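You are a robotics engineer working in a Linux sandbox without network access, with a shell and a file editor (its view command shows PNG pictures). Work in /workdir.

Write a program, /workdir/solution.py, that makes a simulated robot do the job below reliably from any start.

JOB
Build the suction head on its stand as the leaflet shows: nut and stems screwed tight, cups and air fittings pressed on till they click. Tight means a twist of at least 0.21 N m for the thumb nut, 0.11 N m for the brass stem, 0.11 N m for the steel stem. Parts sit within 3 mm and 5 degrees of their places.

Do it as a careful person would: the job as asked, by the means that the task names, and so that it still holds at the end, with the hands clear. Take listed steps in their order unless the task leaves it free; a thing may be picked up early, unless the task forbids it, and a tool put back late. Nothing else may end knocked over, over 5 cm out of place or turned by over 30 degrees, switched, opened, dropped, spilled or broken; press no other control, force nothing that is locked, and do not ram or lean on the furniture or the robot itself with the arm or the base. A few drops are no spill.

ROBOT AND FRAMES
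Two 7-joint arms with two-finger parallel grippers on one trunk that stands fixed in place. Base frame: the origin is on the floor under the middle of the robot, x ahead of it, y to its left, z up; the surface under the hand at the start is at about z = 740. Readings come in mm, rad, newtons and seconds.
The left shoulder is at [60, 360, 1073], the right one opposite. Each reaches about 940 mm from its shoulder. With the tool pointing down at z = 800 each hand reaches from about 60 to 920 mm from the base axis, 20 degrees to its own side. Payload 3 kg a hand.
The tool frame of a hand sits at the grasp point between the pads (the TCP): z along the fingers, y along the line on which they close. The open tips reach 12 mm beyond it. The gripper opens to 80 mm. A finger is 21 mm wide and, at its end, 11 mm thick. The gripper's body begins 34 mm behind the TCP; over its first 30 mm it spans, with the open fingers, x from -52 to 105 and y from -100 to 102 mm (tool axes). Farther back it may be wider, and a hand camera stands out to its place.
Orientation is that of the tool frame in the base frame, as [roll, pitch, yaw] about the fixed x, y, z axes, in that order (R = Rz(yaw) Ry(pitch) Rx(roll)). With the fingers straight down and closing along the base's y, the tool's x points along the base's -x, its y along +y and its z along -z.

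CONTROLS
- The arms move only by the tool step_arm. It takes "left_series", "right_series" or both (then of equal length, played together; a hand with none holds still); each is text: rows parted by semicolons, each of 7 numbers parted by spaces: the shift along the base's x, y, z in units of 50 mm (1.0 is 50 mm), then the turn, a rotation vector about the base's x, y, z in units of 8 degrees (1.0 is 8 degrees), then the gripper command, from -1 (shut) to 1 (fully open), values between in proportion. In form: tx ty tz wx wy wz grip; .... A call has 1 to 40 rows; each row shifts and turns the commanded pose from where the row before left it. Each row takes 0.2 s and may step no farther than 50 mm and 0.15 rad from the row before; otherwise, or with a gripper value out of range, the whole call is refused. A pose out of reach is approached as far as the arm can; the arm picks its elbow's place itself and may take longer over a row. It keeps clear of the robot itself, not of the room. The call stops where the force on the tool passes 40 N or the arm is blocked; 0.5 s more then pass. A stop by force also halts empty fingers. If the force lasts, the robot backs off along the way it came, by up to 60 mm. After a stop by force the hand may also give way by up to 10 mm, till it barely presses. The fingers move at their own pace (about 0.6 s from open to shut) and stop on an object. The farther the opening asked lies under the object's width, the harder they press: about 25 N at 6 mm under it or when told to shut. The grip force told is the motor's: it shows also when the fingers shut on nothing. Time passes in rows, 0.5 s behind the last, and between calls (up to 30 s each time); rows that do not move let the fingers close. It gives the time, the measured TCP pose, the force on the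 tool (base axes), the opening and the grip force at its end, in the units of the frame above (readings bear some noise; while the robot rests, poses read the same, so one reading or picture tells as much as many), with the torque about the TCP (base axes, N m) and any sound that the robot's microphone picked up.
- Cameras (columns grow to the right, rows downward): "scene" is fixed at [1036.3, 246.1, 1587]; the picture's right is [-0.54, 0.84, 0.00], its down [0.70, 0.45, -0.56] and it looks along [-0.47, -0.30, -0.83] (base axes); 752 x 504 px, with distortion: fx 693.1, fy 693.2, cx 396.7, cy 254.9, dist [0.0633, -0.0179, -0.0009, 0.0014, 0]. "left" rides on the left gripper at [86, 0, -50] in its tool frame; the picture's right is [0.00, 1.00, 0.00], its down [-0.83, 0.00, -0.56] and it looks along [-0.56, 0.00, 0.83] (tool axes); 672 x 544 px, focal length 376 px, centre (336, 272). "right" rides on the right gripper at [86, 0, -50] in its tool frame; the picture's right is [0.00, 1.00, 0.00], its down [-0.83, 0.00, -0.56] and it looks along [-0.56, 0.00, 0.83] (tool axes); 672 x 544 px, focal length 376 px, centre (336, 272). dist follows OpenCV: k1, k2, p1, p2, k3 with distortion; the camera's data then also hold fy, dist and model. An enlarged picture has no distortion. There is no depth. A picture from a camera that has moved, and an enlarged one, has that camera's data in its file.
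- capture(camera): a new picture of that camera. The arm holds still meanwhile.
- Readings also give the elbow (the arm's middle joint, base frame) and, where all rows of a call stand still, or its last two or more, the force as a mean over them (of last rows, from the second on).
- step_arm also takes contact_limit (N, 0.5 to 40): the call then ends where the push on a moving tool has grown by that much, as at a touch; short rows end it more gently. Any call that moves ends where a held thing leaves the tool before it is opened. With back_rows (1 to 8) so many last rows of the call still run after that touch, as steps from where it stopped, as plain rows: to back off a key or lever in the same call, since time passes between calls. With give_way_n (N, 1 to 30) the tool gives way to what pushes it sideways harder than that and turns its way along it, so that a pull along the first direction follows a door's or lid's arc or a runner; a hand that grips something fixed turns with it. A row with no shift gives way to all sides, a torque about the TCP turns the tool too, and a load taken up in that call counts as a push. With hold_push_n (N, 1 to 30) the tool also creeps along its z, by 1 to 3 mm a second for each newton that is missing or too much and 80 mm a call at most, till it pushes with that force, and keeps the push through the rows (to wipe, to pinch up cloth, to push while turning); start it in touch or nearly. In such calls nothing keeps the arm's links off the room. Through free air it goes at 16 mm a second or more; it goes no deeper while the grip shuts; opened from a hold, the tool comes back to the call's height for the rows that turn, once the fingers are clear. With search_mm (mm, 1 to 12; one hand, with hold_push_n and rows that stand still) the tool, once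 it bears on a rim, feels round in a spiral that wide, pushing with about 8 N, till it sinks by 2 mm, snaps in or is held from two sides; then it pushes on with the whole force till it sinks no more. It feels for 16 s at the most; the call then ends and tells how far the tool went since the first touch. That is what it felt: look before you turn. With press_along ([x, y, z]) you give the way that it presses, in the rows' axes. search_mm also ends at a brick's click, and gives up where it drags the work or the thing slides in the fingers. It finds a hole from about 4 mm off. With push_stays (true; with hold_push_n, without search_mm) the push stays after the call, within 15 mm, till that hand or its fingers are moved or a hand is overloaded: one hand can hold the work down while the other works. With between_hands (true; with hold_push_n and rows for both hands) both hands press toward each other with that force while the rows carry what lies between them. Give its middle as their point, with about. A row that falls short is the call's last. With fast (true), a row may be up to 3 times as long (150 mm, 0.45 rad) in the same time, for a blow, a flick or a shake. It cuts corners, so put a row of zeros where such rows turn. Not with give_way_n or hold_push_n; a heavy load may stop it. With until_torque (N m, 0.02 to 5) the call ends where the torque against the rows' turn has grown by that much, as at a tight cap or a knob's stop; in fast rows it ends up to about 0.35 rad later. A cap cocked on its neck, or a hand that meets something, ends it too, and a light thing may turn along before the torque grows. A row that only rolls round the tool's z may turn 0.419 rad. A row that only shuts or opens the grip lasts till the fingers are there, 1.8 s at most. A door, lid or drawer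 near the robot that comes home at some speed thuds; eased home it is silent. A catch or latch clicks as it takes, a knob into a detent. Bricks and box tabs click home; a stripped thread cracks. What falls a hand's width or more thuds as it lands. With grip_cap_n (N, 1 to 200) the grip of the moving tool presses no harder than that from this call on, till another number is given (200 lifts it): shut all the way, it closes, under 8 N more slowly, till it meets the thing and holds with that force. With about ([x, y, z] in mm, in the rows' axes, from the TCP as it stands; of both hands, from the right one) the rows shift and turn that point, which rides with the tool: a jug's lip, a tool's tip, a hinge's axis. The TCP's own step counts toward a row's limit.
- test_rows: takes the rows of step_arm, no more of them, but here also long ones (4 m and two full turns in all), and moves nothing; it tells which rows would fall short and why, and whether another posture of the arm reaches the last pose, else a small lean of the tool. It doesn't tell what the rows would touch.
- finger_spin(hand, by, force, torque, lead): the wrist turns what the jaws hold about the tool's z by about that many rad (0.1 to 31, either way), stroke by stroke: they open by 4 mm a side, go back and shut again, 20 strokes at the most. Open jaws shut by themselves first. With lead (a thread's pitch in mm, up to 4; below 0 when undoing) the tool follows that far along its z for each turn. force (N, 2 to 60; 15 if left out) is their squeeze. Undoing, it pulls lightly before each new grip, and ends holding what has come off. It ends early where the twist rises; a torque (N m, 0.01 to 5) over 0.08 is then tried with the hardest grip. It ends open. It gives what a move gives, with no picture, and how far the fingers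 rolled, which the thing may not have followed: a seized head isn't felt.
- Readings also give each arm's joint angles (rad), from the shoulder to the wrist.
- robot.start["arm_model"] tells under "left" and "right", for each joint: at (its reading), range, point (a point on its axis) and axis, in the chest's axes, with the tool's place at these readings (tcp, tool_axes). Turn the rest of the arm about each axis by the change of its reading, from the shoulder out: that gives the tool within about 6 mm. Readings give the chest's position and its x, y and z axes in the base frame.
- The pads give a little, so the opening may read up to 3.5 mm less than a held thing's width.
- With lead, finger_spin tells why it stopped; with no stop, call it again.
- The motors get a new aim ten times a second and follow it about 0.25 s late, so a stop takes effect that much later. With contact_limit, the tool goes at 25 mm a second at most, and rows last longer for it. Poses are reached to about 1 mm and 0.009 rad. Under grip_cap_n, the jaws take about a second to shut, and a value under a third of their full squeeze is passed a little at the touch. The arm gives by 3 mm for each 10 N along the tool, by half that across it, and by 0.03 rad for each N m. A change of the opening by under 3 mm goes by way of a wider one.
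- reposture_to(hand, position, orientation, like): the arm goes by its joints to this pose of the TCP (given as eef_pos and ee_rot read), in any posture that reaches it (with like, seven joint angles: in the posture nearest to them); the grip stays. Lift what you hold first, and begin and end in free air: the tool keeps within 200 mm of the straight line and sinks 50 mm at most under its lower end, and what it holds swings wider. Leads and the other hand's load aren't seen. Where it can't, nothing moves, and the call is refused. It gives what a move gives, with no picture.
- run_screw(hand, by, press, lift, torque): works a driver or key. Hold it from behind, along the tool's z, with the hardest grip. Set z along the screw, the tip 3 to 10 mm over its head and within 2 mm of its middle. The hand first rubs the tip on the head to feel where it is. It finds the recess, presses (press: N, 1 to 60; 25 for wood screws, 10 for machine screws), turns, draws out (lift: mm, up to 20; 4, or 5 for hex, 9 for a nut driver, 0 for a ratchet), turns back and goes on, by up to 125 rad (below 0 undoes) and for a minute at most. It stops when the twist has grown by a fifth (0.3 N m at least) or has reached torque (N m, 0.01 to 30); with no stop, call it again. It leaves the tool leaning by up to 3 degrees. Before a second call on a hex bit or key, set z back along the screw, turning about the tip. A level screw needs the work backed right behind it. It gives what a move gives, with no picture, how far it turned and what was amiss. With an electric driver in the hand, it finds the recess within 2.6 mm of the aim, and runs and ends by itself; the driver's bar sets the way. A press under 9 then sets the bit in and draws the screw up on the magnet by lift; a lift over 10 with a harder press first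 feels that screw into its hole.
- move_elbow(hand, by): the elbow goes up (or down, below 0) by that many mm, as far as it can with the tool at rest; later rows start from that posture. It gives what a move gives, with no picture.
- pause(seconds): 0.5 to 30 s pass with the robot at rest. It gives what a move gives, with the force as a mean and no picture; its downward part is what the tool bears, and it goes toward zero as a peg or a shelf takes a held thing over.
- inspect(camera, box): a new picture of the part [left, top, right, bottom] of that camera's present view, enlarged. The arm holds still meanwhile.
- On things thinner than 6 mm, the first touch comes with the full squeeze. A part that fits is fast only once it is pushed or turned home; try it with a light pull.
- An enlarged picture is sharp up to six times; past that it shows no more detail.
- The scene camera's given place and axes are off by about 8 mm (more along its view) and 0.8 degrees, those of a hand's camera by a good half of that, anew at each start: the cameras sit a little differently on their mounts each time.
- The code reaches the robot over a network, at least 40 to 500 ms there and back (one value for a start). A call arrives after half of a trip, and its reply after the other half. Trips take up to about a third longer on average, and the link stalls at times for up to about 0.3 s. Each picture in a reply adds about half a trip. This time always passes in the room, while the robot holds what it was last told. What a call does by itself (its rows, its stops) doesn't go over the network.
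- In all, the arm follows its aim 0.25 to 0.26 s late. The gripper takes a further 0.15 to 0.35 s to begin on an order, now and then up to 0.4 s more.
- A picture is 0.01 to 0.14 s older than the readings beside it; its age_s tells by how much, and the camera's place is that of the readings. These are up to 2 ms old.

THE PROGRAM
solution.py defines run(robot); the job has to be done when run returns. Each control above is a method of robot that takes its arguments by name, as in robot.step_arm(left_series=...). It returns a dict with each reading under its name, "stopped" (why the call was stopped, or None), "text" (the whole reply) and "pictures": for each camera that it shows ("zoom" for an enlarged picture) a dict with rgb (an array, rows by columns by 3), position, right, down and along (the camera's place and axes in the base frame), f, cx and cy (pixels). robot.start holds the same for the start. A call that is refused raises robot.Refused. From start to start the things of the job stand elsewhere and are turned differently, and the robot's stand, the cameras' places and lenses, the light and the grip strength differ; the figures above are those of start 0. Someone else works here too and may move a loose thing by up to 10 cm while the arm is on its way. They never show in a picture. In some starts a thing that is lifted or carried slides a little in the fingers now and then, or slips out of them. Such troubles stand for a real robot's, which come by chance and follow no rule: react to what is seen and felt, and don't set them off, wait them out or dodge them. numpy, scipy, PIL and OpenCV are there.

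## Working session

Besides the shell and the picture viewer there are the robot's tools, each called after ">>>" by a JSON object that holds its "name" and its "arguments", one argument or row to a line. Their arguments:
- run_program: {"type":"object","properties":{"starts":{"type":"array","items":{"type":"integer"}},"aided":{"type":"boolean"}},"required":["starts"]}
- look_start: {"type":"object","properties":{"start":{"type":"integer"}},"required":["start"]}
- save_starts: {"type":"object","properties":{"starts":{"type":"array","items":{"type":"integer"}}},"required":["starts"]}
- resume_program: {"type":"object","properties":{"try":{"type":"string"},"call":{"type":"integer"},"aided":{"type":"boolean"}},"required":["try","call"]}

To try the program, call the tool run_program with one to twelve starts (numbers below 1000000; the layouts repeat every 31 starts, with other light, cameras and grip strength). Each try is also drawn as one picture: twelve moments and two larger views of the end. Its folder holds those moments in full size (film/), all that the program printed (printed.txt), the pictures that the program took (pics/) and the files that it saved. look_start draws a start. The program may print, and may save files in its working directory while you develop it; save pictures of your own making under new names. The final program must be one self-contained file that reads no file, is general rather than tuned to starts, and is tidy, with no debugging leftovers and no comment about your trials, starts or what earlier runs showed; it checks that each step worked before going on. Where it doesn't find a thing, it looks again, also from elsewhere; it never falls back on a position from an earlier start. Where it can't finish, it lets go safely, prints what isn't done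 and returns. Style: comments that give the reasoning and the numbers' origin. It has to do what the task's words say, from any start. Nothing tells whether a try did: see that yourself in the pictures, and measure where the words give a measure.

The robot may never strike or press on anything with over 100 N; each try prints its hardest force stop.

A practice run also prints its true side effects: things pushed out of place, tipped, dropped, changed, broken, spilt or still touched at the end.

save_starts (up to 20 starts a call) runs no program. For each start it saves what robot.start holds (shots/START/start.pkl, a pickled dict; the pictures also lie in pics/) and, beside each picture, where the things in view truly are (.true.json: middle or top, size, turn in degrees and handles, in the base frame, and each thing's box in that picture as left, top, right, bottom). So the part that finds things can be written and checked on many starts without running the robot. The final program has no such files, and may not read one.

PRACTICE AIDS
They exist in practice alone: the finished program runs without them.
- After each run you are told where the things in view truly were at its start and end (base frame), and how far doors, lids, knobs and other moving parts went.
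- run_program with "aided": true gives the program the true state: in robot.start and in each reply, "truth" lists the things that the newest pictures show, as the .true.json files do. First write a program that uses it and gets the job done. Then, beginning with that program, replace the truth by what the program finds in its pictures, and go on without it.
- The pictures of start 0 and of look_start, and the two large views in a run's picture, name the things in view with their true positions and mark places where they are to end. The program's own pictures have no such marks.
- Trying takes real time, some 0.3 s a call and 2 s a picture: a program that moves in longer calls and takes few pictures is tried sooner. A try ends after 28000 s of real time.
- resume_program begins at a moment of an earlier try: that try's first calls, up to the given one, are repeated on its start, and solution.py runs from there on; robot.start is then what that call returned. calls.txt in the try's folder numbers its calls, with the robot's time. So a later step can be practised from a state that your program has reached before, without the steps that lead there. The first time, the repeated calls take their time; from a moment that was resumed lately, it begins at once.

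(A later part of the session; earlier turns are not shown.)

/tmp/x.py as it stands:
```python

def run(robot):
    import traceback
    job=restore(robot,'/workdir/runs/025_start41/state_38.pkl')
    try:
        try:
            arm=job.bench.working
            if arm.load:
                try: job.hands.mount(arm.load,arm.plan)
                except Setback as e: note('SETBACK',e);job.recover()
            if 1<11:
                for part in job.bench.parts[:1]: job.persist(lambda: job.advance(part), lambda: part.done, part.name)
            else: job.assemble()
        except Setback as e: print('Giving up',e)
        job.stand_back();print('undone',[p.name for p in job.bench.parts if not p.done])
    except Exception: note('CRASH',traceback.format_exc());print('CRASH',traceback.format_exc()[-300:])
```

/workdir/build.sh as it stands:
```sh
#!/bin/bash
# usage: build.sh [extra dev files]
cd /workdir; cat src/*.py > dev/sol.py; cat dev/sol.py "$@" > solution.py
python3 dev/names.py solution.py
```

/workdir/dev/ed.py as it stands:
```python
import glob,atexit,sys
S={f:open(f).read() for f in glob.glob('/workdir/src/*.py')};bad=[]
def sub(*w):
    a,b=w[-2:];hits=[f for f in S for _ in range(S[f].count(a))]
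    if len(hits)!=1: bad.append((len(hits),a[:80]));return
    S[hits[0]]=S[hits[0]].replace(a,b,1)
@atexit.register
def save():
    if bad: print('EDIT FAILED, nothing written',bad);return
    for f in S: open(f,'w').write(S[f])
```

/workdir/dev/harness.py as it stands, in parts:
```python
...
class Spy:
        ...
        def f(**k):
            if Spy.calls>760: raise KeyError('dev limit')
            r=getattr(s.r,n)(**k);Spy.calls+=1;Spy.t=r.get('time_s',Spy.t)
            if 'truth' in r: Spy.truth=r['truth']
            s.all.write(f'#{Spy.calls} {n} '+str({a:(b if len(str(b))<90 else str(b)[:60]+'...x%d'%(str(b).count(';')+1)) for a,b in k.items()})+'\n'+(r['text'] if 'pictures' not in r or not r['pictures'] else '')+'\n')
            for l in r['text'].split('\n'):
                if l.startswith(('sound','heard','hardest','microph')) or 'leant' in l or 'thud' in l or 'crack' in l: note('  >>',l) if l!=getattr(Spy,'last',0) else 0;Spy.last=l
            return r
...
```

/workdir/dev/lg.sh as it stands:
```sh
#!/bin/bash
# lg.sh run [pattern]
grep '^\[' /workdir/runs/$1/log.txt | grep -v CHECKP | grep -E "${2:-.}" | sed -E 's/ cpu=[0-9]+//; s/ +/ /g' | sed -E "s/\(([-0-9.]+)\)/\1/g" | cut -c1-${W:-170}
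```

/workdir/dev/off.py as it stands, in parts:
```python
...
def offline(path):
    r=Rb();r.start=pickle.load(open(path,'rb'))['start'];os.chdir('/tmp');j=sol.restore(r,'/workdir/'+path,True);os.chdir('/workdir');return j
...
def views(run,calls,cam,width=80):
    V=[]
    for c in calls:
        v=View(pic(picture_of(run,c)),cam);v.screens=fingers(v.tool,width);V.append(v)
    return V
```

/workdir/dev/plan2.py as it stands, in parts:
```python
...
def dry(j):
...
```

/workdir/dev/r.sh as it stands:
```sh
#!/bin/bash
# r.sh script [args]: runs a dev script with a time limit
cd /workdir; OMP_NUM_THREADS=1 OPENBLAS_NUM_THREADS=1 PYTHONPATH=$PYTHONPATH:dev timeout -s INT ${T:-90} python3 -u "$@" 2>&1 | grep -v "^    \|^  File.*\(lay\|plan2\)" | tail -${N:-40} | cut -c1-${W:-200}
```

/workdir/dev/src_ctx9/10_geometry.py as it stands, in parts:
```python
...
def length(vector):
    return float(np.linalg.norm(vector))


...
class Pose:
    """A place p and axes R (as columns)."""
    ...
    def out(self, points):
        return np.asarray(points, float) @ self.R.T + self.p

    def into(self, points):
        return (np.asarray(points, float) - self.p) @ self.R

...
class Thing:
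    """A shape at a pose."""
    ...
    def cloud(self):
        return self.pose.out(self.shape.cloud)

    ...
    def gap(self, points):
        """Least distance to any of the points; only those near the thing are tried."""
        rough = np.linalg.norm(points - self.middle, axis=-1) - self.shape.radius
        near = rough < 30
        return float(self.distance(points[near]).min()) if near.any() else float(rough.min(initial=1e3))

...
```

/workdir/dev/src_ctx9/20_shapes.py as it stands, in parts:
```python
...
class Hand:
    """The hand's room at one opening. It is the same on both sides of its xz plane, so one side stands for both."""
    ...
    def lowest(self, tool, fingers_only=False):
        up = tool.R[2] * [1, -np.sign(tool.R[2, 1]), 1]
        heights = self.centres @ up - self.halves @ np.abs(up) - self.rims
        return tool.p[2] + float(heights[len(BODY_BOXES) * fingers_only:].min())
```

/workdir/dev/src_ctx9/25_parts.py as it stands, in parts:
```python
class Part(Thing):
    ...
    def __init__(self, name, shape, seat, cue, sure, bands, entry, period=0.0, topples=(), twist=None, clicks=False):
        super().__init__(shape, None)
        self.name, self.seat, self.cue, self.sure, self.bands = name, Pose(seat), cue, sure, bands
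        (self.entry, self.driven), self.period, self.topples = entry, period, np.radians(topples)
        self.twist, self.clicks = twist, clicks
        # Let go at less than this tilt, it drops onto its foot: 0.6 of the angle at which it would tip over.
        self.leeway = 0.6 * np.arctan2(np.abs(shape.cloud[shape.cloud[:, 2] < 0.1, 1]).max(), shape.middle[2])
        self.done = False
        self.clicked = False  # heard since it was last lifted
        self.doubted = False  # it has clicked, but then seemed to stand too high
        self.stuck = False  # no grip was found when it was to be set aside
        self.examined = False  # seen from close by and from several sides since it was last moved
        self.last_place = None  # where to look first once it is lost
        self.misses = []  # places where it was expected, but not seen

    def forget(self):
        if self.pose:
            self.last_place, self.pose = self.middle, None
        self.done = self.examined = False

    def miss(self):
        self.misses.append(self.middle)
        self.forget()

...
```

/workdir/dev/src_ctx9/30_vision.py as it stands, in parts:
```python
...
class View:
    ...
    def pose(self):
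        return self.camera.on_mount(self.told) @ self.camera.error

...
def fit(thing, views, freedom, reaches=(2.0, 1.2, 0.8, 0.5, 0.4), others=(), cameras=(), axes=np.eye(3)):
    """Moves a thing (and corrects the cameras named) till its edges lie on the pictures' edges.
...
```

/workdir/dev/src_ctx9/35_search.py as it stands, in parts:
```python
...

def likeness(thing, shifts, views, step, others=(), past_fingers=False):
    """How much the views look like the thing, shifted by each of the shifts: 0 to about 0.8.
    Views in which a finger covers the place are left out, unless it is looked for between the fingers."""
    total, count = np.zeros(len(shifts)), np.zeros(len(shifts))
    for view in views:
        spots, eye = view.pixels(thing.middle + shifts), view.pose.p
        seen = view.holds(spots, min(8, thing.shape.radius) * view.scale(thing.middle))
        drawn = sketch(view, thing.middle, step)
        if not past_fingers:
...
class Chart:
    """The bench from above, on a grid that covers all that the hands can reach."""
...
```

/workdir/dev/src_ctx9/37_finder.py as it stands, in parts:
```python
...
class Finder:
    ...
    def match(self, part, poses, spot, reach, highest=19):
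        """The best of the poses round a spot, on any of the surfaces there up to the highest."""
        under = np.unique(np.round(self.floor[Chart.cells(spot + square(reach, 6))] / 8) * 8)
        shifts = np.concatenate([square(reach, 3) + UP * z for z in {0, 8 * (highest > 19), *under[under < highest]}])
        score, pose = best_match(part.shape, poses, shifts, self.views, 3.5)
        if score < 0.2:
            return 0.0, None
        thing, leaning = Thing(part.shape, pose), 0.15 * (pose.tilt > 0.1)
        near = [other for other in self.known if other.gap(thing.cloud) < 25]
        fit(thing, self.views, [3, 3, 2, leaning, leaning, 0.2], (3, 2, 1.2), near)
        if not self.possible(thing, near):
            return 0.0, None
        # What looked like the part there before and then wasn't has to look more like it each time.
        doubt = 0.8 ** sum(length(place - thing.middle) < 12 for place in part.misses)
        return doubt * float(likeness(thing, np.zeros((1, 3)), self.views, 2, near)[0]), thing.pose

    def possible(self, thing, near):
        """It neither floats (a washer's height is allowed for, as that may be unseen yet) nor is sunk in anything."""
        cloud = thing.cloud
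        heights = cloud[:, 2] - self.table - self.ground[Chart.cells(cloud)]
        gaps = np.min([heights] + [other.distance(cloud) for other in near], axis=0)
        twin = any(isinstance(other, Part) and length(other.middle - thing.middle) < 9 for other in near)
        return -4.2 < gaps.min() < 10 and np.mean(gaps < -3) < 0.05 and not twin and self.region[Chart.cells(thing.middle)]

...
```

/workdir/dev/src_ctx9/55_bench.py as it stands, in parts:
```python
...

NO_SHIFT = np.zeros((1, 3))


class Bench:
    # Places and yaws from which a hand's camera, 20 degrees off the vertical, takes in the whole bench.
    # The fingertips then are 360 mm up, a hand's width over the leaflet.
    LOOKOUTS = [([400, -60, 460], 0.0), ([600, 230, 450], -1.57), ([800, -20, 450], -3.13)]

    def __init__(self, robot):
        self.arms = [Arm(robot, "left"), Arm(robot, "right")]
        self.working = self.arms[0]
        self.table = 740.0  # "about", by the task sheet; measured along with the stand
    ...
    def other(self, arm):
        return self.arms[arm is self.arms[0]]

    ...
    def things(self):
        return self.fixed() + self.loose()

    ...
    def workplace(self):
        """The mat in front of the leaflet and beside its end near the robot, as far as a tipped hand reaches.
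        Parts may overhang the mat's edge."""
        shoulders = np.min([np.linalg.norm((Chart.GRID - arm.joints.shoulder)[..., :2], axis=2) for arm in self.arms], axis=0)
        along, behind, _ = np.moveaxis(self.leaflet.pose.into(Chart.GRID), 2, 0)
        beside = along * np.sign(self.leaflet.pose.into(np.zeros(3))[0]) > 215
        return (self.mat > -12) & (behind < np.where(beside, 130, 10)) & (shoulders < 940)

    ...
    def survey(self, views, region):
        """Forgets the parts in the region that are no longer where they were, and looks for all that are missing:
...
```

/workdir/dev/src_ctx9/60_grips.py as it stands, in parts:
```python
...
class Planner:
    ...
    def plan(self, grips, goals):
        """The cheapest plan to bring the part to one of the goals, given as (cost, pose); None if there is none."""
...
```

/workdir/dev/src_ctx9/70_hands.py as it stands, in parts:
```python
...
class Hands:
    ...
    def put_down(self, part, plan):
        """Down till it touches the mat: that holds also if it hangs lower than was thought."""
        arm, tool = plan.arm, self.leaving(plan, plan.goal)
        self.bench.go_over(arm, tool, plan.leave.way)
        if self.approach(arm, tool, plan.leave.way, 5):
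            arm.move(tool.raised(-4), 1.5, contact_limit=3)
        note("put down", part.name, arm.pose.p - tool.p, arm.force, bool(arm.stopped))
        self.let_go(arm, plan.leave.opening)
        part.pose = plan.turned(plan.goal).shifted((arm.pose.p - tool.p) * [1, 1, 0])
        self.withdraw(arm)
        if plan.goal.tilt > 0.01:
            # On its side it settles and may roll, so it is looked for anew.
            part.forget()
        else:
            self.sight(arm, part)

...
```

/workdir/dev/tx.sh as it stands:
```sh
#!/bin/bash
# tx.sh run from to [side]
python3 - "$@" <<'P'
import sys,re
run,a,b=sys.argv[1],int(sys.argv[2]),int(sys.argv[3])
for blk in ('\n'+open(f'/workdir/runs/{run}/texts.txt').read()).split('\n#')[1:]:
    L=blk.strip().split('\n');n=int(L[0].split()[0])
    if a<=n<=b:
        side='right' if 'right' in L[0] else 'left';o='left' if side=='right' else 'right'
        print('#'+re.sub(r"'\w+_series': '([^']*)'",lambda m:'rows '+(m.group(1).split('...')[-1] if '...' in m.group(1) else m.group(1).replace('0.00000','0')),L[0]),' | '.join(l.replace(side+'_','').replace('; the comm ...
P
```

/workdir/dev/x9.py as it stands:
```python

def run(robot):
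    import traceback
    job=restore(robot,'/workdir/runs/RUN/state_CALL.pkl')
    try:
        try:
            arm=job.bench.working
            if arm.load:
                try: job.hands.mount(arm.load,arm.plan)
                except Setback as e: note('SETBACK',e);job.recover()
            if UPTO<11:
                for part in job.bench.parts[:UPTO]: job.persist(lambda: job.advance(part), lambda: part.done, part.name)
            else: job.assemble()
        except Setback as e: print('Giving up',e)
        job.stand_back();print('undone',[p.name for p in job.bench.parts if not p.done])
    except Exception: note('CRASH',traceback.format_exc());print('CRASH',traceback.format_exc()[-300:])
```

View /workdir/v/a.png

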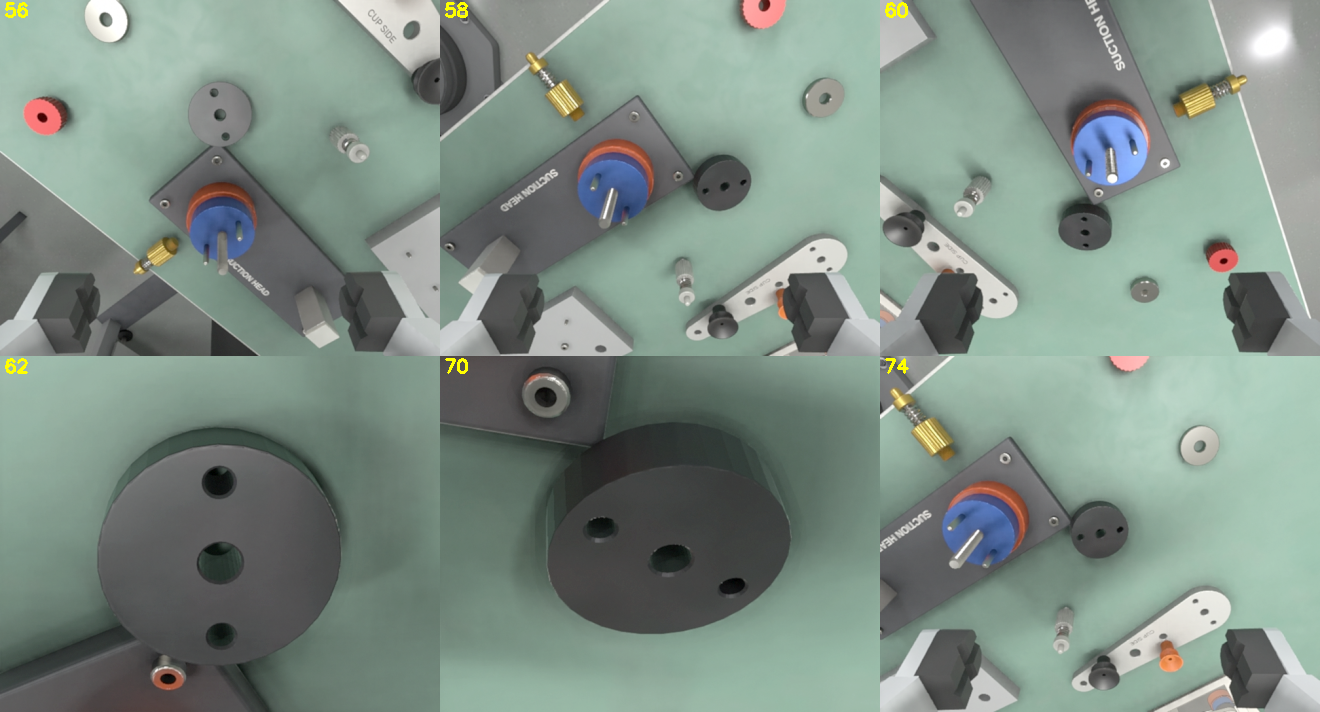

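```bash
cd /workdir/dev; cat > e.py <<'E'
from ed import *
sub('''        thing, leaning = Thing(part.shape, pose), 0.15 * (pose.tilt > 0.1)
        near = [other for other in self.known if other.gap(thing.cloud) < 25]
        fit(thing, self.views, [3, 3, 2, leaning, leaning, 0.2], (3, 2, 1.2), near)
        if not self.possible(thing, near):
            return 0.0, None
        # What looked like the part there before and then wasn't has to look more like it each time.
        doubt = 0.8 ** sum(length(place - thing.middle) < 12 for place in part.misses)
        return doubt * float(likeness(thing, np.zeros((1, 3)), self.views, 2, near)[0]), thing.pose
''','''        cloud = pose.out(part.shape.cloud)
        near = [other for other in self.known if other.gap(cloud) < 25]
        best = self.refined(part, pose, 0.15 * (pose.tilt > 0.1), near)
        if pose.tilt < 0.1 and part.last_place is not None and any(other.gap(cloud) < 6 for other in near):
            # One that fell may have come to rest with its rim on an edge. That has to fit clearly better.
            score, leaning = self.refined(part, pose, 0.2, near, (6, 4, 3, 2, 1.2, 0.8))
            if score > 1.1 * best[0] and leaning.tilt > 0.04:
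                return score, leaning
        return best

    def refined(self, part, pose, leaning, near, reaches=(3, 2, 1.2)):
        thing = Thing(part.shape, pose)
        fit(thing, self.views, [3, 3, 2 + 10 * leaning, leaning, leaning, 0.2], reaches, near)
        if not self.possible(thing, near):
            return 0.0, None
        # What looked like the part there before and then wasn't has to look more like it each time.
        doubt = 0.8 ** sum(length(place - thing.middle) < 12 and abs(tilt - thing.pose.tilt) < 0.1 for place, tilt in part.misses)
        return doubt * float(likeness(thing, NO_SHIFT, self.views, 2, near)[0]), thing.pose
''')
sub("self.misses.append(self.middle)","self.misses.append((self.middle, self.pose.tilt))")
sub("# places where it was expected, but not seen","# places where it was expected, and at which tilt, but not seen")
sub('''NO_SHIFT = np.zeros((1, 3))


class Bench''','''class Bench''')
sub('''def likeness(thing''','''NO_SHIFT = np.zeros((1, 3))


def likeness(thing''')
sub('''        if plan.goal.tilt > 0.01:
            # On its side it settles and may roll, so it is looked for anew.
''','''        if plan.goal.tilt > 0.01 or part.period and arm.origin.tilt > 0.01:
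            # On its side it settles and may roll, and where one that lay has its holes isn't sure: it is looked for anew.
''')
E
python3 e.py; cd ..; ./build.sh dev/harness.py; cat src/30_vision.py | sed -n 60,158p; cat > dev/f13.py <<'E'
from plan2 import *
j=offline('runs/039_start136/state_54.pkl');b=j.bench;p=b.parts[1]
for calls in ([56,58,60],[64,66,68],[72,74,76]):
    V=views('039_start136',calls,b.arms[0].camera);p.forget()
    t=time.time();b.survey(V,b.workplace()&(np.linalg.norm((Chart.GRID-p.last_place)[...,:2],axis=2)<135));print(time.time()-t,p.pose and (p.middle,np.degrees(p.pose.yaw),p.pose.axis))
t=time.time();p.examined=True;dry(j)
E
T=500 W=150 N=30 dev/r.sh dev/f13.py
```

```text
        return self.f / max(self.pose.into(point)[2], 1.0)

    def outline(self, thing, others=(), screened=True):
        """The thing's edge points that this view should show, their pixels, and the edges' normals there."""
        eye = self.pose.p
        points, tangents = thing.shape.edges(thing.pose.into(eye))
        points, tangents = thing.pose.out(points), tangents @ thing.pose.R.T
        pixels = self.pixels(points)
        keep = self.holds(pixels)
        keep[keep] = in_sight(points[keep], eye, [thing, *others, *self.screens * screened])
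        return points[keep], pixels[keep], self.normals(points[keep], tangents[keep])

    def normals(self, points, tangents):
        return unit(self.pixels(points + 0.2 * tangents) - self.pixels(points))[:, ::-1] * [1, -1]


def mosaic(tiles):
    """One picture from two rows of two. The exposure differs between pictures, so it is matched at the seams."""
    def below(upper, lower):
        return np.concatenate([upper, lower * np.median((upper[-1] + 1) / (lower[0] + 1))])

    rows = [below(*(tile["rgb"].swapaxes(0, 1).astype(np.float32) for tile in row)).swapaxes(0, 1) for row in tiles]
    return dict(tiles[0][0], rgb=np.ascontiguousarray(below(*rows)))


def sample(image, pixels):
    """An image's values at a 2-d array of pixel positions."""
    return cv2.remap(image, pixels.astype(np.float32), None, cv2.INTER_LINEAR, borderMode=cv2.BORDER_REPLICATE)


def edge_offsets(view, pixels, normals, reach):
    """How far along each normal (pixels) the nearest clear edge lies, and how clear it is (0 to 1)."""
    steps = np.arange(-np.ceil(reach) - 2, np.ceil(reach) + 2.1)
    lines = pixels[:, None] + normals[:, None] * steps[:, None]
    along = (normals[:, ::-1] * [1, -1])[:, None]
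    profile = sum(sample(view.rgb, lines + along * side) for side in (-2, -1, 0, 1, 2)) / 5
    slope = np.linalg.norm(profile[:, 2:] - profile[:, :-2], axis=2)
    # Contrast counts against the brightness round it, so that black on dark grey is an edge too.
    contrast = slope / (profile[:, 1:-1].mean(2) + 30)
    clear = contrast / (contrast + 0.1)
    peaks = (slope[:, 1:-1] >= slope[:, :-2]) & (slope[:, 1:-1] >= slope[:, 2:])
    best = (peaks * clear[:, 1:-1] * np.exp(-0.7 * (steps[2:-2] / reach) ** 2)).argmax(1) + 1
    rows = np.arange(len(best))
    a, b, c = slope[rows, best - 1], slope[rows, best], slope[rows, best + 1]
    fraction = np.clip(0.5 * (a - c) / np.minimum(a - 2 * b + c, -1e-6), -0.5, 0.5)
    return steps[1:-1][best] + fraction, np.where(peaks[rows, best - 1] & (b > 3), clear[rows, best], 0)


def fit(thing, views, freedom, reaches=(2.0, 1.2, 0.8, 0.5, 0.4), others=(), cameras=(), axes=np.eye(3)):
    """Moves a thing (and corrects the cameras named) till its edges lie on the pictures' edges.

    freedom: how far the thing may plausibly be off, as mm along and rad about the axes.
    reaches: how far (mm) an edge is looked for, round by round.
    Returns the share of its edges that were found in the pictures."""
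    first, count, share = thing.pose, 6 + 6 * len(cameras), 0.0
    pivot = thing.shape.middle
    # A hand camera's mount is off by about 5 mm and 0.5 degrees (task sheet).
    stiffness = np.diag(1 / np.maximum(np.r_[freedom, ([6.0] * 3 + [0.012] * 3) * len(cameras)], 1e-4) ** 2)
    stiffness[:6, :6] = np.kron(np.eye(2), axes) @ stiffness[:6, :6] @ np.kron(np.eye(2), axes).T
    for reach in reaches:
        rows, gaps, weights, widths, total = [], [], [], [], 0
        for view in views:
            points, pixels, normals = view.outline(thing, others)
            if len(points) < 6:
                continue
            scale, pose = view.scale(thing.middle), view.pose
            width = max(reach * scale, 2.0)
            offsets, clear = edge_offsets(view, pixels, normals, width)
            local = pose.into(points)
            slope = np.c_[normals, -(normals * local[:, :2]).sum(1) / local[:, 2]] * (view.f / local[:, 2:])
            outer = slope @ pose.R.T
            row = np.zeros((len(points), count))
            row[:, :6] = np.c_[outer, np.cross(points - thing.middle, outer)]
            if view.camera in cameras:
                k = 6 + 6 * cameras.index(view.camera)
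                row[:, k:k + 6] = np.c_[-slope, np.cross(slope, local)]
            # Neighbouring edge points err together, so each counts as good to 0.4 mm plus a pixel only.
            rows.append(row)
            gaps.append(offsets)
            weights.append(clear / (0.4 * scale + 1) ** 2)
            widths.append(np.full(len(points), width))
            total += len(points)
        if not rows:
            return 0.0
        rows, gaps, weights, widths = map(np.concatenate, (rows, gaps, weights, widths))
        drift = np.concatenate([thing.middle - first.out(pivot), turn_of(thing.pose.R @ first.R.T)]
                               + [np.r_[camera.error.p, turn_of(camera.error.R)] for camera in cameras])
        step = np.zeros(count)
        for tightness in (1.0, 1.5, 2.0, 2.5):
            trust = weights / (1 + (tightness * (gaps - rows @ step) / widths) ** 2) ** 2
            step = np.linalg.solve((rows.T * trust) @ rows + stiffness,
                                   (rows.T * trust) @ gaps - stiffness @ drift)
        thing.pose = thing.pose.turned(step[3:6], thing.middle).shifted(step[:3])
        for k, camera in enumerate(cameras, 1):
            camera.error = camera.error @ Pose(step[6 * k:6 * k + 3], turn(step[6 * k + 3:6 * k + 6]))
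        share = float(((weights > 0) & (np.abs(gaps - rows @ step) < 0.75 * widths)).sum() / total)
    return share


search spacer 0.575 [754.6  102.03 744.77] 0.207
1.8460724353790283 (array([756.01, 102.15, 751.53]), np.float64(107.98977569602246), array([0.2 , 0.02, 0.98]))
search spacer 0.631 [754.41 102.2  745.21] 0.202
1.9143903255462646 (array([755.8 , 102.31, 751.96]), np.float64(107.86313019469056), array([0.2 , 0.02, 0.98]))
search spacer 0.626 [754.43 101.9  744.94] 0.196
1.6143202781677246 (array([755.77, 102.02, 751.71]), np.float64(108.28312686534125), array([0.19, 0.02, 0.98]))
aside spacer 12 ('left', np.float64(1.09), array([ 0.,  0., -1.]), array([ 0. ,  0. , 14.5]), array([744.  , 180.  , 740.16]), 0.0, 0.0, (65.8, array(
plan spacer ('left', np.float64(0.17), array([ 0.,  0., -1.]), 0, array([ 0. ,  0. , 14.5]), (65.8, array([ 0.,  0., 61.])), (65.8, array([ 0.,  0., 6
aside black cup 8 ('right', np.float64(2.15), array([ 0.,  0., -1.]), array([ 0.,  0., 25.]), array([ 488.  , -123.99,  740.16]), 0.0, 0.0, (47.8, arr
aside orange cup 8 ('right', np.float64(2.63), array([-0.43,  0.  , -0.9 ]), array([ 3. ,  0. , 24.8]), array([ 712.  , -220.  ,  740.16]), 0.0, 0.0, 
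plan tool arm None
aside steel stem 8 ('right', np.float64(0.64), array([ 0.,  0., -1.]), array([ 0. ,  0. , 31.5]), array([680.  , -28.  , 740.16]), 0.0, 0.0, (31.6, ar
plan tool arm ('right', np.float64(3.18), array([ 0.3 ,  0.  , -0.96]), 77, array([-8.  ,  0.  , 15.87]), (57.611000000000004, array([ 0.,  0., 50.]))
plan washer ('left', np.float64(0.4), array([ 0.,  0., -1.]), 0, array([ 0. ,  0. , 13.3]), (45.8, array([ 0.,  0., 50.])), (45.8, array([ 0.,  0., 50
plan thumb nut ('left', np.float64(0.0), array([ 0.,  0., -1.]), 0, array([ 0. ,  0. , 19.5]), (43.2, array([ 0.,  0., 50.])), (43.2, array([ 0.,  0.,
aside brass stem 8 ('left', np.float64(4.7), array([-0.89,  0.  , -0.45]), array([ 8. ,  0. , 30.2]), array([712.  , 212.  , 740.16]), 0.0, 0.0, (35.6
plan brass stem ('left', np.float64(0.0), array([ 0.,  0., -1.]), 0, array([ 0. ,  0. , 31.5]), (35.6, array([ 0.,  0., 50.])), (35.6, array([ 0.,  0.
plan steel stem ('left', np.float64(0.01), array([ 0.,  0., -1.]), 0, array([ 0. ,  0. , 31.5]), (31.6, array([ 0.,  0., 50.])), (31.6, array([ 0.,  0
plan black cup ('left', np.float64(0.0), array([ 0.,  0., -1.]), 0, array([ 0.,  0., 25.]), (47.8, array([ 0.,  0., 50.])), (47.8, array([ 0.,  0., 50
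plan orange cup ('right', np.float64(0.42), array([ 0.,  0., -1.]), 0, array([ 0.,  0., 25.]), (37.8, array([ 0.,  0., 50.])), (37.8, array([ 0.,  0.,
plan inner air fitting ('right', np.float64(1.18), array([-0.3 ,  0.  , -0.96]), 0, array([ 3. ,  0. , 25.6]), (27.6, array([ 0.,  0., 50.])), (27.6, 
plan outer air fitting ('right', np.float64(7.61), array([-0.87,  0.  , -0.5 ]), 0, array([ 6. ,  0. , 27.6]), (27.6, array([ 0.,  0., 50.])), (17.6, 
centre right [ 0.  0. -1.] Stance(cost=np.float64(0.021647903373483813), spin=3.141592653589793, opening=37.8, way=array([ 0.,  0., 50.]))
44.6s
```

```bash
cd /workdir; cat dev/res.sh; dev/res.sh 039_start136 54; tail -12 solution.py
```

```text
#!/bin/bash
# res.sh RUN CALL [upto]
cd /workdir; sed "s/RUN/$1/; s/CALL/$2/; s/UPTO/${3:-11}/g" dev/x9.py > /tmp/x.py; ./build.sh dev/harness.py /tmp/x.py; ls runs/$1/state_$2.pkl
runs/039_start136/state_54.pkl
    try:
        try:
            arm=job.bench.working
            if arm.load:
                try: job.hands.mount(arm.load,arm.plan)
                except Setback as e: note('SETBACK',e);job.recover()
            if 11<11:
                for part in job.bench.parts[:11]: job.persist(lambda: job.advance(part), lambda: part.done, part.name)
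            else: job.assemble()
        except Setback as e: print('Giving up',e)
        job.stand_back();print('undone',[p.name for p in job.bench.parts if not p.done])
    except Exception: note('CRASH',traceback.format_exc());print('CRASH',traceback.format_exc()[-300:])
```

```bash
cd /workdir; dev/res.sh 039_start136 54 2
```

```text
runs/039_start136/state_54.pkl
```

>>> {"name": "resume_program", "arguments": {
  "try": "039_start136",
  "call": 54
}}

```text
start 136: the program ran to its end; ended at 287 s after 51 calls; force stops 0; side effects: none; picture: runs/040_start136/film.png
truly, at the start (base frame, mm): tool flange middle [673.0, -34.0, 772.0], turned 5.0 degrees; spacer middle [790.0, 109.0, 747.0], turned 43.0 degrees; tool arm middle [836.0, -27.0, 745.0], turned -129.0 degrees; thick washer middle [821.0, 191.0, 744.0], turned -155.0 degrees; brass stem middle [603.0, 161.0, 751.0], turned -135.0 degrees; suction cup middle [795.0, -56.0, 763.0], turned -114.0 degrees; steel stem middle [742.0, -2.0, 770.0], turned 33.0 degrees; suction cup middle [858.0, -19.0, 763.0], turned 107.0 degrees; air fitting middle [653.0, -239.0, 754.0], turned -38.0 degrees; air fitting middle [479.0, -204.0, 754.0], turned 58.0 degrees; thumb nut middle [747.0, 246.0, 749.0], turned -147.0 degrees; leaflet middle [884.0, -276.0, 873.0], turned -130.0 degrees
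truly, at the end (base frame, mm): tool flange middle [661.0, 96.0, 802.0], turned 45.0 degrees; spacer middle [662.0, 95.0, 795.0], turned -134.0 degrees; tool arm middle [836.0, -27.0, 745.0], turned -129.0 degrees; thick washer middle [821.0, 191.0, 744.0], turned -155.0 degrees; brass stem middle [603.0, 161.0, 751.0], turned -135.0 degrees; suction cup middle [795.0, -56.0, 763.0], turned -114.0 degrees; steel stem middle [742.0, -2.0, 770.0], turned 33.0 degrees; suction cup middle [858.0, -19.0, 763.0], turned 107.0 degrees; air fitting middle [653.0, -239.0, 754.0], turned -38.0 degrees; air fitting middle [479.0, -204.0, 754.0], turned 58.0 degrees; thumb nut middle [747.0, 246.0, 749.0], turned -147.0 degrees
undone ['tool arm', 'washer', 'thumb nut', 'brass stem', 'steel stem', 'black cup', 'orange cup', 'inner air fitting', 'outer air fitting']
```

```bash
cd /workdir; W=170 dev/lg.sh 040_start136; ./build.sh dev/harness.py; for r in 125:67 127:289 131:172 131:143 137:50; do s=${r%:*}; c=${r#*:}; dev/tx.sh 039_start$s $((c-1)) $c | cut -c1-300; W=200 dev/lg.sh 039_start$s | awk -F'[][ ]' -v c=$c '$2>=c-5 && $2<=c+14' | grep "plan\|search\|width\|sight"; done
```

```text
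[60 t=138] search spacer 0.605 [732.76 98.83 748.16] 0.338
[66 t=180] examined spacer [-0.16 0.15 0.43] 0.338 0.336 0.835 0.603
[66 t=180] aside spacer 12 ('left', 1.41, ([ 0., 0., -1.]), ([-3. , 0. , 14.5]), ([744. , 180. , 740.16]), 0.0, 0.0, (65.8, ([ 0., 0., 61.])))
[68 t=193] sight spacer [0.1 0.14 0. ] -0.004 0.926 0.508
[71 t=202] width 51.600 51.800 [ 1.02 -0.42 1.93] 5
[72 t=204] width 51.200 51.800 [ 1.02 -0.42 1.93] 200
[74 t=207] hold spacer 0.000 [0. 0.01 0.38] -0.003 0.842 0.590 51.200
[77 t=218] put down spacer [-0.11 -0.3 2.72] [-0.5 -0.5 -0.2] True
[82 t=229] elbow [ 0.06 0.68 0.23 1.45 -0.26 0.9 -2.58] False None
[86 t=237] search spacer 0.616 [743.26 179.13 740.04] 0.000
[86 t=237] plan spacer ('left', 0.19, ([ 0., 0., -1.]), 0, ([ 0. , 0. , 14.5]), (65.8, ([ 0., 0., 61.])), (65.8, ([ 0., 0., 61.])))
[88 t=247] sight spacer [-0.06 0.04 -0. ] -0.022 0.839 0.575
[91 t=256] width 51.000 51.800 [-0.8 -0.36 0.56] 200
[93 t=259] hold spacer 0.000 [ 0. -0. -0.02] 0.008 0.874 0.602 51.000
[96 t=263] head [ 0.37 0.01 -0. ] 0.000 -0.000 0.843
[97 t=263] hold spacer 0.000 [-0. 0. -0.01] 0.007 0.869 0.608 51.000
[99 t=273] lower spacer [ 0.24 -0.29 0.04] [ 0.2 -0.5 -0.2] True
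[103 t=278] head [ 0.3 -0.03 -0. ] -0.000 -0.000 0.782
[104 t=278] sight spacer [ 0.54 -0.35 -0. ] -0.009 0.906 0.500
#66 step_arm {rows x6, 'contact_limit': 6} time_s: 147.5 | eef_pos: [608.4, 59.8, 786.4] | ee_rot: [-3.14, -0.002, 2.1] | contact_force: [-0.9, 0.9, 4.7] | gripper_width: 35.7 | finger_force: 0.1
#67 step_arm {rows x4, 'contact_limit': 3} time_s: 148.9 | eef_pos: [604.2, 57.7, 786.7] | ee_rot: [-3.14, -0.003, 2.098] | contact_force: [-0.5, 0.0, 1.8] | gripper_width: 35.7 | finger_force: 0.0 | stopped in row 4 (left hand): the force on the tool changed by as much as was asked
[63 t=140] sight spacer [-0.69 -0.5 -0. ] 0.018 0.956 0.519
[65 t=144] sight brass stem [ 0.36 0.05 -0. ] -0.000 0.807 0.481
[74 t=162] search brass stem 0.521 [604.54 58.11 748.77] 0.000
[76 t=169] sight brass stem [ 0.26 -0.03 -0. ] -0.000 0.787 0.476
[79 t=175] width 20.700 21.600 [1. 0.72 0.93] 200
#288 step_arm {rows x6, 'contact_limit': 6} time_s: 943.8 | eef_pos: [615.7, -34.2, 773.2] | ee_rot: [-3.14, -0.955, 1.047] | contact_force: [0.7, -0.7, 0.7] | gripper_width: 27.6 | finger_force: 0.0
#289 step_arm {rows x4, 'contact_limit': 3} time_s: 945.4 | eef_pos: [612.5, -34.8, 771.8] | ee_rot: [-3.138, -0.953, 1.045] | contact_force: [-0.6, 0.5, 0.9] | gripper_width: 27.6 | finger_force: 0.1 | stopped in row 4 (left hand): the force on the tool changed by as much as was asked
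[285 t=919] plan outer air fitting ('left', 9.07, ([-0.81, 0. , -0.58]), 0, ([ 9.5, 0. , 28.3]), (27.6, ([ 0., 0., 50.])), (17.6, ([ -0.47, -70. , 12. ])))
[287 t=940] sight outer air fitting [-0.12 -0.13 0. ] 0.000 1.000 0.282
[296 t=961] search outer air fitting 0.499 [617.78 -26.35 740.4 ] 0.000
[296 t=961] plan outer air fitting ('left', 9.82, ([-0.81, 0. , -0.58]), 0, ([ 8. , 0. , 30.4]), (27.6, ([ 0., 0., 50.])), (17.6, ([ -0.47, -70. , 12. ])))
[299 t=980] sight outer air fitting [0.16 0.18 0. ] 0.000 1.000 0.471
[302 t=987] width 12.600 13.600 [ 0.33 -0.1 0.2 ] 200
#171 step_arm {rows x6, 'contact_limit': 6} time_s: 388.0 | eef_pos: [739.7, 58.6, 763.6] | ee_rot: [3.136, 0.0, 2.356] | contact_force: [0.3, 0.3, -0.2] | gripper_width: 43.6 | finger_force: 0.0
#172 step_arm {rows x4, 'contact_limit': 3} time_s: 389.9 | eef_pos: [740.4, 59.5, 762.5] | ee_rot: [3.138, -0.002, 2.358] | contact_force: [0.5, 0.0, -0.3] | gripper_width: 43.6 | finger_force: 0.1 | stopped in row 4 (left hand): the force on the tool changed by as much as was asked
[168 t=379] sight washer [-0.26 -0.98 -0. ] -0.000 0.969 0.498
[168 t=379] plan thumb nut ('left', 0.01, ([ 0., 0., -1.]), 0, ([ 0. , 0. , 19.5]), (43.2, ([ 0., 0., 50.])), (43.2, ([ 0., 0., 50.])))
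[170 t=384] sight thumb nut [-0.18 0.16 0. ] -0.000 0.823 0.609
[179 t=405] search thumb nut 0.662 [740.56 58.28 739.8 ] 0.000
[179 t=405] plan thumb nut ('left', 0.08, ([ 0., 0., -1.]), 0, ([ 0. , 0. , 19.5]), (43.2, ([ 0., 0., 50.])), (43.2, ([ 0., 0., 50.])))
[181 t=410] sight thumb nut [0.2 0.44 0. ] -0.000 0.901 0.599
[184 t=417] width 28.600 29.200 [-0.65 -0.62 -0.6 ] 200
#142 step_arm {rows 0 0 0 0 0 0 -1.00000, 'grip_cap_n': 200} time_s: 330.3 | eef_pos: [779.6, 159.3, 752.0] | ee_rot: [-3.142, 0.0, 2.091] | contact_force: [-0.3, 0.8, -1.0] | mean force: [0.13, 0.07, 0.14] | gripper_width: 0.2 | finger_force: 24.9
#143 step_arm {rows 0 0 0 0 0 0 0.14500, 'grip_cap_n': 200} time_s: 332.0 | eef_pos: [779.7, 159.4, 752.1] | ee_rot: [3.14, 0.0, 2.091] | contact_force: [0.5, -1.0, 0.9] | mean force: [0.18, -0.11, -0.08] | gripper_width: 45.6 | finger_force: 0.0
[139 t=323] sight washer [ 0.12 0.23 -0. ] 0.000 0.838 0.557
[142 t=330] width 0.200 31.800 [-0.42 -0.78 -1.4 ] 200
[150 t=348] search washer 0.575 [820.9 92.3 740.01] 0.000
[150 t=348] plan washer ('left', 0.52, ([-0.15, 0. , -0.99]), 0, ([ 0. , 0. , 14.73]), (45.8, ([ 0., 0., 50.])), (45.8, ([ 0., 0., 50.])))
[152 t=352] sight washer [ 0.29 0.22 -0. ] 0.000 0.970 0.463
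[155 t=359] width 28.800 31.800 [-0.39 0.49 -1.34] 200
#49 step_arm {rows 0 0 0 0 0 0 -1.00000, 'grip_cap_n': 200} time_s: 104.4 | eef_pos: [691.2, 344.8, 753.7] | ee_rot: [-3.141, 0.002, 1.157] | contact_force: [0.0, 0.5, 0.3] | mean force: [0.01, -0.15, -0.04] | gripper_width: 0.3 | finger_force: 18.0
#50 step_arm {rows 0 0 0 0 0 0 0.64500, 'grip_cap_n': 200} time_s: 106.1 | eef_pos: [691.2, 344.8, 753.7] | ee_rot: [-3.141, 0.002, 1.157] | contact_force: [-0.7, -0.6, -0.5] | mean force: [-0.13, 0.15, 0.04] | gripper_width: 65.6 | finger_force: 0.0
[46 t=97] sight spacer [-0.71 0.06 -0. ] 0.004 0.947 0.617
[49 t=104] width 0.300 51.800 [ 0.92 1.38 -0.87] 200
[57 t=121] search spacer 0.645 [768.31 334.57 739.65] 0.000
[57 t=121] plan spacer ('left', 0.2, ([ 0., 0., -1.]), 0, ([ 0. , 0. , 14.5]), (65.8, ([ 0., 0., 61.])), (65.8, ([ 0., 0., 61.])))
[59 t=130] sight spacer [ 0.1 0.2 -0. ] -0.031 0.796 0.614
[62 t=138] width 51.100 51.800 [-0.81 1.43 -0.15] 200
```

```bash
cd /workdir; grep -n "class Hand" -A62 src/20_shapes.py src/10_geometry.py | cut -d- -f3- | cut -c1-190; grep -n "def fingers" -A14 src/*.py | cut -d- -f3-
```

```text
src/20_shapes.py:89:class Hand:
    """The hand's room at one opening. It is the same on both sides of its xz plane, so one side stands for both."""

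    def __init__(self, width):
        boxes = np.array(BODY_BOXES + FINGER_BOXES, np.float32)
        spans, self.rims = boxes[:, :6].reshape(-1, 3, 2), boxes[:, 6]
        spans[len(BODY_BOXES):, 1] += width / 2
        self.centres, self.halves = spans.mean(2), (spans[..., 1] - spans[..., 0]) / 2

    def gap(self, tool, points, most):
        """From the nearest of the points, told up to the given distance."""
        local = tool.into(points).astype(np.float32)
        local[:, 1] = np.abs(local[:, 1])
        local = local[(local[:, 2] < 12 + most) & (local[:, 1] < 105 + most) & (np.abs(local[:, 0] - 29) < 82 + most)]
        x, y, z = (np.abs(local[:, k] - self.centres[:, k, None]) - self.halves[:, k, None] for k in range(3))
        outside = np.sqrt(np.maximum(x, 0) ** 2 + np.maximum(y, 0) ** 2 + np.maximum(z, 0) ** 2)
        inside = np.minimum(np.maximum(np.maximum(x, y), z), 0)
        return float((outside + inside - self.rims[:, None]).min(initial=most))

    def lowest(self, tool, fingers_only=False):
        up = tool.R[2] * [1, -np.sign(tool.R[2, 1]), 1]
        heights = self.centres @ up - self.halves @ np.abs(up) - self.rims
        return tool.p[2] + float(heights[len(BODY_BOXES) * fingers_only:].min())


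src/20_shapes.py:85:def fingers(tool, width):
    return [Thing(FINGER, tool @ upright([0, side * width / 2, 0], np.pi * (side < 0))) for side in (1, -1)]


class Hand:
    """The hand's room at one opening. It is the same on both sides of its xz plane, so one side stands for both."""

    def __init__(self, width):
        boxes = np.array(BODY_BOXES + FINGER_BOXES, np.float32)
        spans, self.rims = boxes[:, :6].reshape(-1, 3, 2), boxes[:, 6]
        spans[len(BODY_BOXES):, 1] += width / 2
        self.centres, self.halves = spans.mean(2), (spans[..., 1] - spans[..., 0]) / 2

    def gap(self, tool, points, most):
        """From the nearest of the points, told up to the given distance."""
```

```bash
cd /workdir; sed -n 62,88p src/20_shapes.py; cat > dev/f13.py <<'E'
from plan2 import *
import re
for run,st,p,rot,w in (('039_start125',None,[608.4,59.8,786.4],[-3.14,-0.002,2.1],35.7),('039_start131',None,[740.4,59.5,762.5],[3.138,-.002,2.358],43.6),('038_start100',None,[740.4,58.1,763.7],[3.136,0,2.354],42.6),('039_start127',None,[612.5,-34.8,771.8],[-3.138,-.953,1.045],27.6)):
    c={'039_start125':67,'039_start131':172,'038_start100':185,'039_start127':289}[run]
    n=max(k for k in (int(f.split('_')[-1][:-4]) for f in glob.glob(f'runs/{run}/state_*.pkl')) if k<c)
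    j=offline(f'runs/{run}/state_{n}.pkl');b=j.bench;T=Pose(p,Rotation.from_euler('xyz',rot).as_matrix());H=Hand(w)
    print(run,n,'low',H.lowest(T)-b.table)
    for t in b.things():
        g=H.gap(T,t.cloud,40)
        if g<35:
            gs=[H.gap(T,q[None],40) for q in t.cloud[::3]];print('  ',getattr(t,'name','fix'),round(g,1),T.into(t.cloud[::3][np.argmin(gs)]))
E
T=500 W=150 N=30 dev/r.sh dev/f13.py
```

```text
NUT = Shape([one_colour("red", [(0, 0), (10, 0), (10, 7), (14.6, 7), (14.6, 19), (0, 19)])],
            both_faces(19, [(4.2, 0, 0)]), spacing=3)
BRASS_STEM = stem_shape("brass", 5.8, 10.8, 3.9)
STEEL_STEM = stem_shape("steel", 3.8, 8.8, 2.9)
BLACK_CUP = cup_shape("black", 8.0, 14.3, 9.3, 16.9, 4.0)
ORANGE_CUP = cup_shape("orange", 7.0, 10.0, 6.5, 11.9, 5.5)
FITTING = Shape([Lathe([(0, 0, "brass"), (3.9, 0, "brass"), (3.9, 8, "black"), (6.8, 8, "black"),
                        (6.8, 25, "black"), (4.4, 25, "any"), (4.4, 27.1, "blue"), (6.9, 27.1, "blue"),
                        (6.9, 29.1, "blue"), (0, 29.1)], smooth=(5, 6))], [(3.0, 0, 0, 29.1)], spacing=2.5)
# The leaflet's board leans back from its lower edge (the x axis) over a foot that lies on the mat.
LEAFLET = Shape([Moved(box(-210, 210, 0, 297, -3, 0, "pale"), Pose(R=turn([np.radians(63), 0, 0]))),
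                 box(-210, 210, 6, 193, 0, 1, "any")], spacing=12)

# The hand in the tool frame, as seen and as felt with a pin: boxes (x0, x1, y0, y1, z0, z1) and a rim round each.
# A finger is drawn with its pad's face at y = 0. The body bulges in two balls; the last three are its plug and camera.
FINGER_BOXES = [(-10.5, 10.5, 0, 12.5, 4, 12, 0), (-10.5, 10.5, 0, 16.5, -5.5, 4, 0),
                (-10.5, 10.5, 5, 21, -23, -5.5, 0), (-10.5, 10.5, 11, 31, -34, -23, 0)]
BODY_BOXES = [(-31.5, 31.5, -102, 102, -134, -34.3, 0), (0, 0, 51, 51, -86, -86, 54), (0, 0, 0, 0, -215, -130, 48),
              (-52, -31, -16, 16, -80, -41.5, 0), (31, 80, -10, 10, -96, -66, 0), (76, 110, -13, 13, -81, -44, 0)]
FINGER = Shape([box(*corners[:6]) for corners in FINGER_BOXES], spacing=8)
LENS = Pose([86, 0, -50], [[0, -0.8266, -0.5628], [1, 0, 0], [0, -0.5628, 0.8266]])


def fingers(tool, width):
    return [Thing(FINGER, tool @ upright([0, side * width / 2, 0], np.pi * (side < 0))) for side in (1, -1)]


039_start125 63 low 34.50070861042468
   fix 13.3 [ 14.92 -58.58 -15.11]
   tool flange 5.5 [-43.91  60.47 -46.86]
   spacer 15.0 [-23.75  50.39 -15.36]
   brass stem 2.8 [  1.04 -15.08   6.82]
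   steel stem 8.8 [ -1.67 -53.72 -15.68]
039_start131 168 low 10.23770406423398
   fix 19.1 [ 21.05 -51.81  12.64]
   tool flange 12.1 [ 40.04 -83.45 -25.64]
   spacer 10.5 [ 42.06 -83.22 -39.63]
   tool arm 6.0 [ 41.25 -77.07 -49.31]
   washer 10.9 [ 53.25 -74.6  -57.48]
   thumb nut 6.7 [ -0.09 -15.1    4.87]
038_start100 181 low 11.153297455776965
   fix 19.9 [ 22.03 -50.99  13.46]
   tool flange 13.2 [ 40.92 -82.48 -24.92]
   spacer 11.3 [ 42.91 -82.23 -38.92]
   tool arm 6.7 [ 42.11 -76.06 -48.58]
   washer 11.5 [ 54.1  -73.62 -56.77]
   thumb nut 6.4 [ 0.13 14.89  5.92]
039_start127 285 low 13.317524157813864
   fix 23.3 [ -1.19 -28.78  36.59]
   fix 4.7 [-44.3  -61.19 -48.83]
   tool arm 29.8 [  40.58 -119.92  -11.16]
   steel stem 34.6 [  44.24 -119.52   -6.87]
   outer air fitting 6.4 [ 2.37  7.43 11.22]
```

```bash
cd /workdir/dev; cat par.sh; cat > e.py <<'E'
from ed import *
sub("(0, 0, 51, 51, -86, -86, 54)","(-6, 6, 51, 51, -86, -86, 54)")
E
python3 e.py; cd ..; ./build.sh dev/harness.py; (T=1500 N=40 dev/r.sh dev/lay.py $(seq 0 2 30) > /tmp/l0.txt &  T=1500 N=40 dev/r.sh dev/lay.py $(seq 1 2 30) > /tmp/l1.txt; wait); sort -n /tmp/l0.txt /tmp/l1.txt
```

```text
#!/bin/bash
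# usage: par.sh script args...   (splits the args over two processes)
s=$1; shift; a=(); b=(); i=0
for x in "$@"; do if (( i++ % 2 )); then b+=("$x"); else a+=("$x"); fi; done
T=${T:-550} N=${N:-60} dev/r.sh $s "${a[@]}" > /tmp/a.txt 2>&1 & T=${T:-550} N=${N:-60} dev/r.sh $s "${b[@]}" > /tmp/b.txt 2>&1; wait; cat /tmp/a.txt /tmp/b.txt
Still running in the background as job /tmp/bash_jobs.1000/0972df6397cf (pid 8722).
```

```bash
cd /workdir; sleep 240; cat /tmp/bash_jobs.1000/0972df6397cf/stdout | tail -35; ps aux | grep lay.py | head -3 | cut -c1-150
```

```text
  File "/workdir/dev/sol.py", line 44, in turn_of
  File "scipy/spatial/transform/_rotation.pyx", line 1140, in scipy.spatial.transform._rotation.Rotation.from_matrix
0 [635.  50.] 10 orange cup✗x3, orange cup(l7), steel stem(l2), black cup(l1), orange cup(l6) 70.1s 
KeyboardInterrupt
Traceback (most recent call last):
missing outer air fitting
1 [685.  50.] 11 brass stem(l1), steel stem(l1) 20.8s 
2 [735.  50.] 24 washer(l5), orange cup(l3), outer air fitting(l2) 34.5s 
3 [685.  50.] 6 thumb nut(r3) 29.7s 
4 [635.  50.] 8 spacer(l4), brass stem(l1) 33.3s 
5 [590. 166.] 22 tool arm✗x2, SHOVE tool arm, steel stem(l0), brass stem(l1) 55.9s 
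6 [635.  50.] 1 [tool arm 4.99], thumb nut(l4), brass stem(l1), steel stem✗x2, steel stem(l7), steel stem(r6 skew) 73.6s 
7 [635.  50.] 16 brass stem✗, brass stem(l6), orange cup(l2), brass stem(l6) 66.4s 
8 [590. 166.] 16 outer air fitting(l0) 30.6s 
9 [635.   0.] 16 tool flange(r6), steel stem(r0) 39.6s 
10 [635.   0.] 17 spacer✗, tool flange(l2), spacer(r5), black cup✗x6, SHOVE black cup✗, tool arm(r0), black cup✗x6, SHOVE black cup✗, SETBACK, outer air fitting(l1) 124.8s 
11 [635.   0.] 18 spacer(r6), steel stem(l1), orange cup(l1), black cup(l1) 37.9s 
12 [661.  95.] 3 black cup(r2), orange cup(r2), steel stem(r1), brass stem✗x2, brass stem(l5), brass stem(l4) 49.5s 
13 [590. 166.] 9 brass stem(l1), steel stem(l0), orange cup(l1) 24.3s 
14 [735. -50.] 14 tool flange(r5), brass stem(r1), black cup(r1), outer air fitting(r0), thumb nut(l2) 38.2s 
15 [590. 166.] 21 black cup(l2) 25.5s 
16 [590. 166.] 23 outer air fitting(l1), brass stem(l1) 27.4s 
17 [635.   0.] 8 brass stem(l0), outer air fitting(l1) 31.3s 
18 [635.  50.] 4 inner air fitting✗x2, inner air fitting(r7), inner air fitting✗x2, inner air fitting(r4), inner air fitting✗x2, inner air fitting(r4), inner air fitting✗x2, inner air fitting(r4), inn
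19 [661.  95.] 27 steel stem(l1), thumb nut(l2) 29.4s 
20 [635.   0.] 10 steel stem(r0) 48.0s 
21 [661.  95.] 16 spacer(l5), steel stem(l0), orange cup(l1), outer air fitting(l1) 30.7s 
22 [635.   0.] 18 orange cup(l1) 21.3s 
23 [590. 166.] 12 orange cup(l4), brass stem(l4) 34.4s 
24 [635.  50.] 9 brass stem(l1), thumb nut(r1) 32.3s 
25 [590. 166.] 4 orange cup(l1), inner air fitting(l1) 25.5s 
26 [635. 100.] 14 black cup✗x6, SHOVE black cup✗, steel stem(l1), black cup✗x6, SHOVE black cup✗, SETBACK, tool flange(l5) 153.8s 
27 [635.   0.] 15 outer air fitting(r2) 27.3s 
28 [635.  50.] 5 brass stem(l0), outer air fitting(l0) 71.3s 
29 [635.  50.] 14 black cup✗x2, black cup(l8), brass stem(r1), orange cup(r4), thumb nut(l2), black cup(r4) 55.9s 
agent     8956  0.0  0.0   4320  2636 ?        S    23:37   0:00 grep lay.py
```

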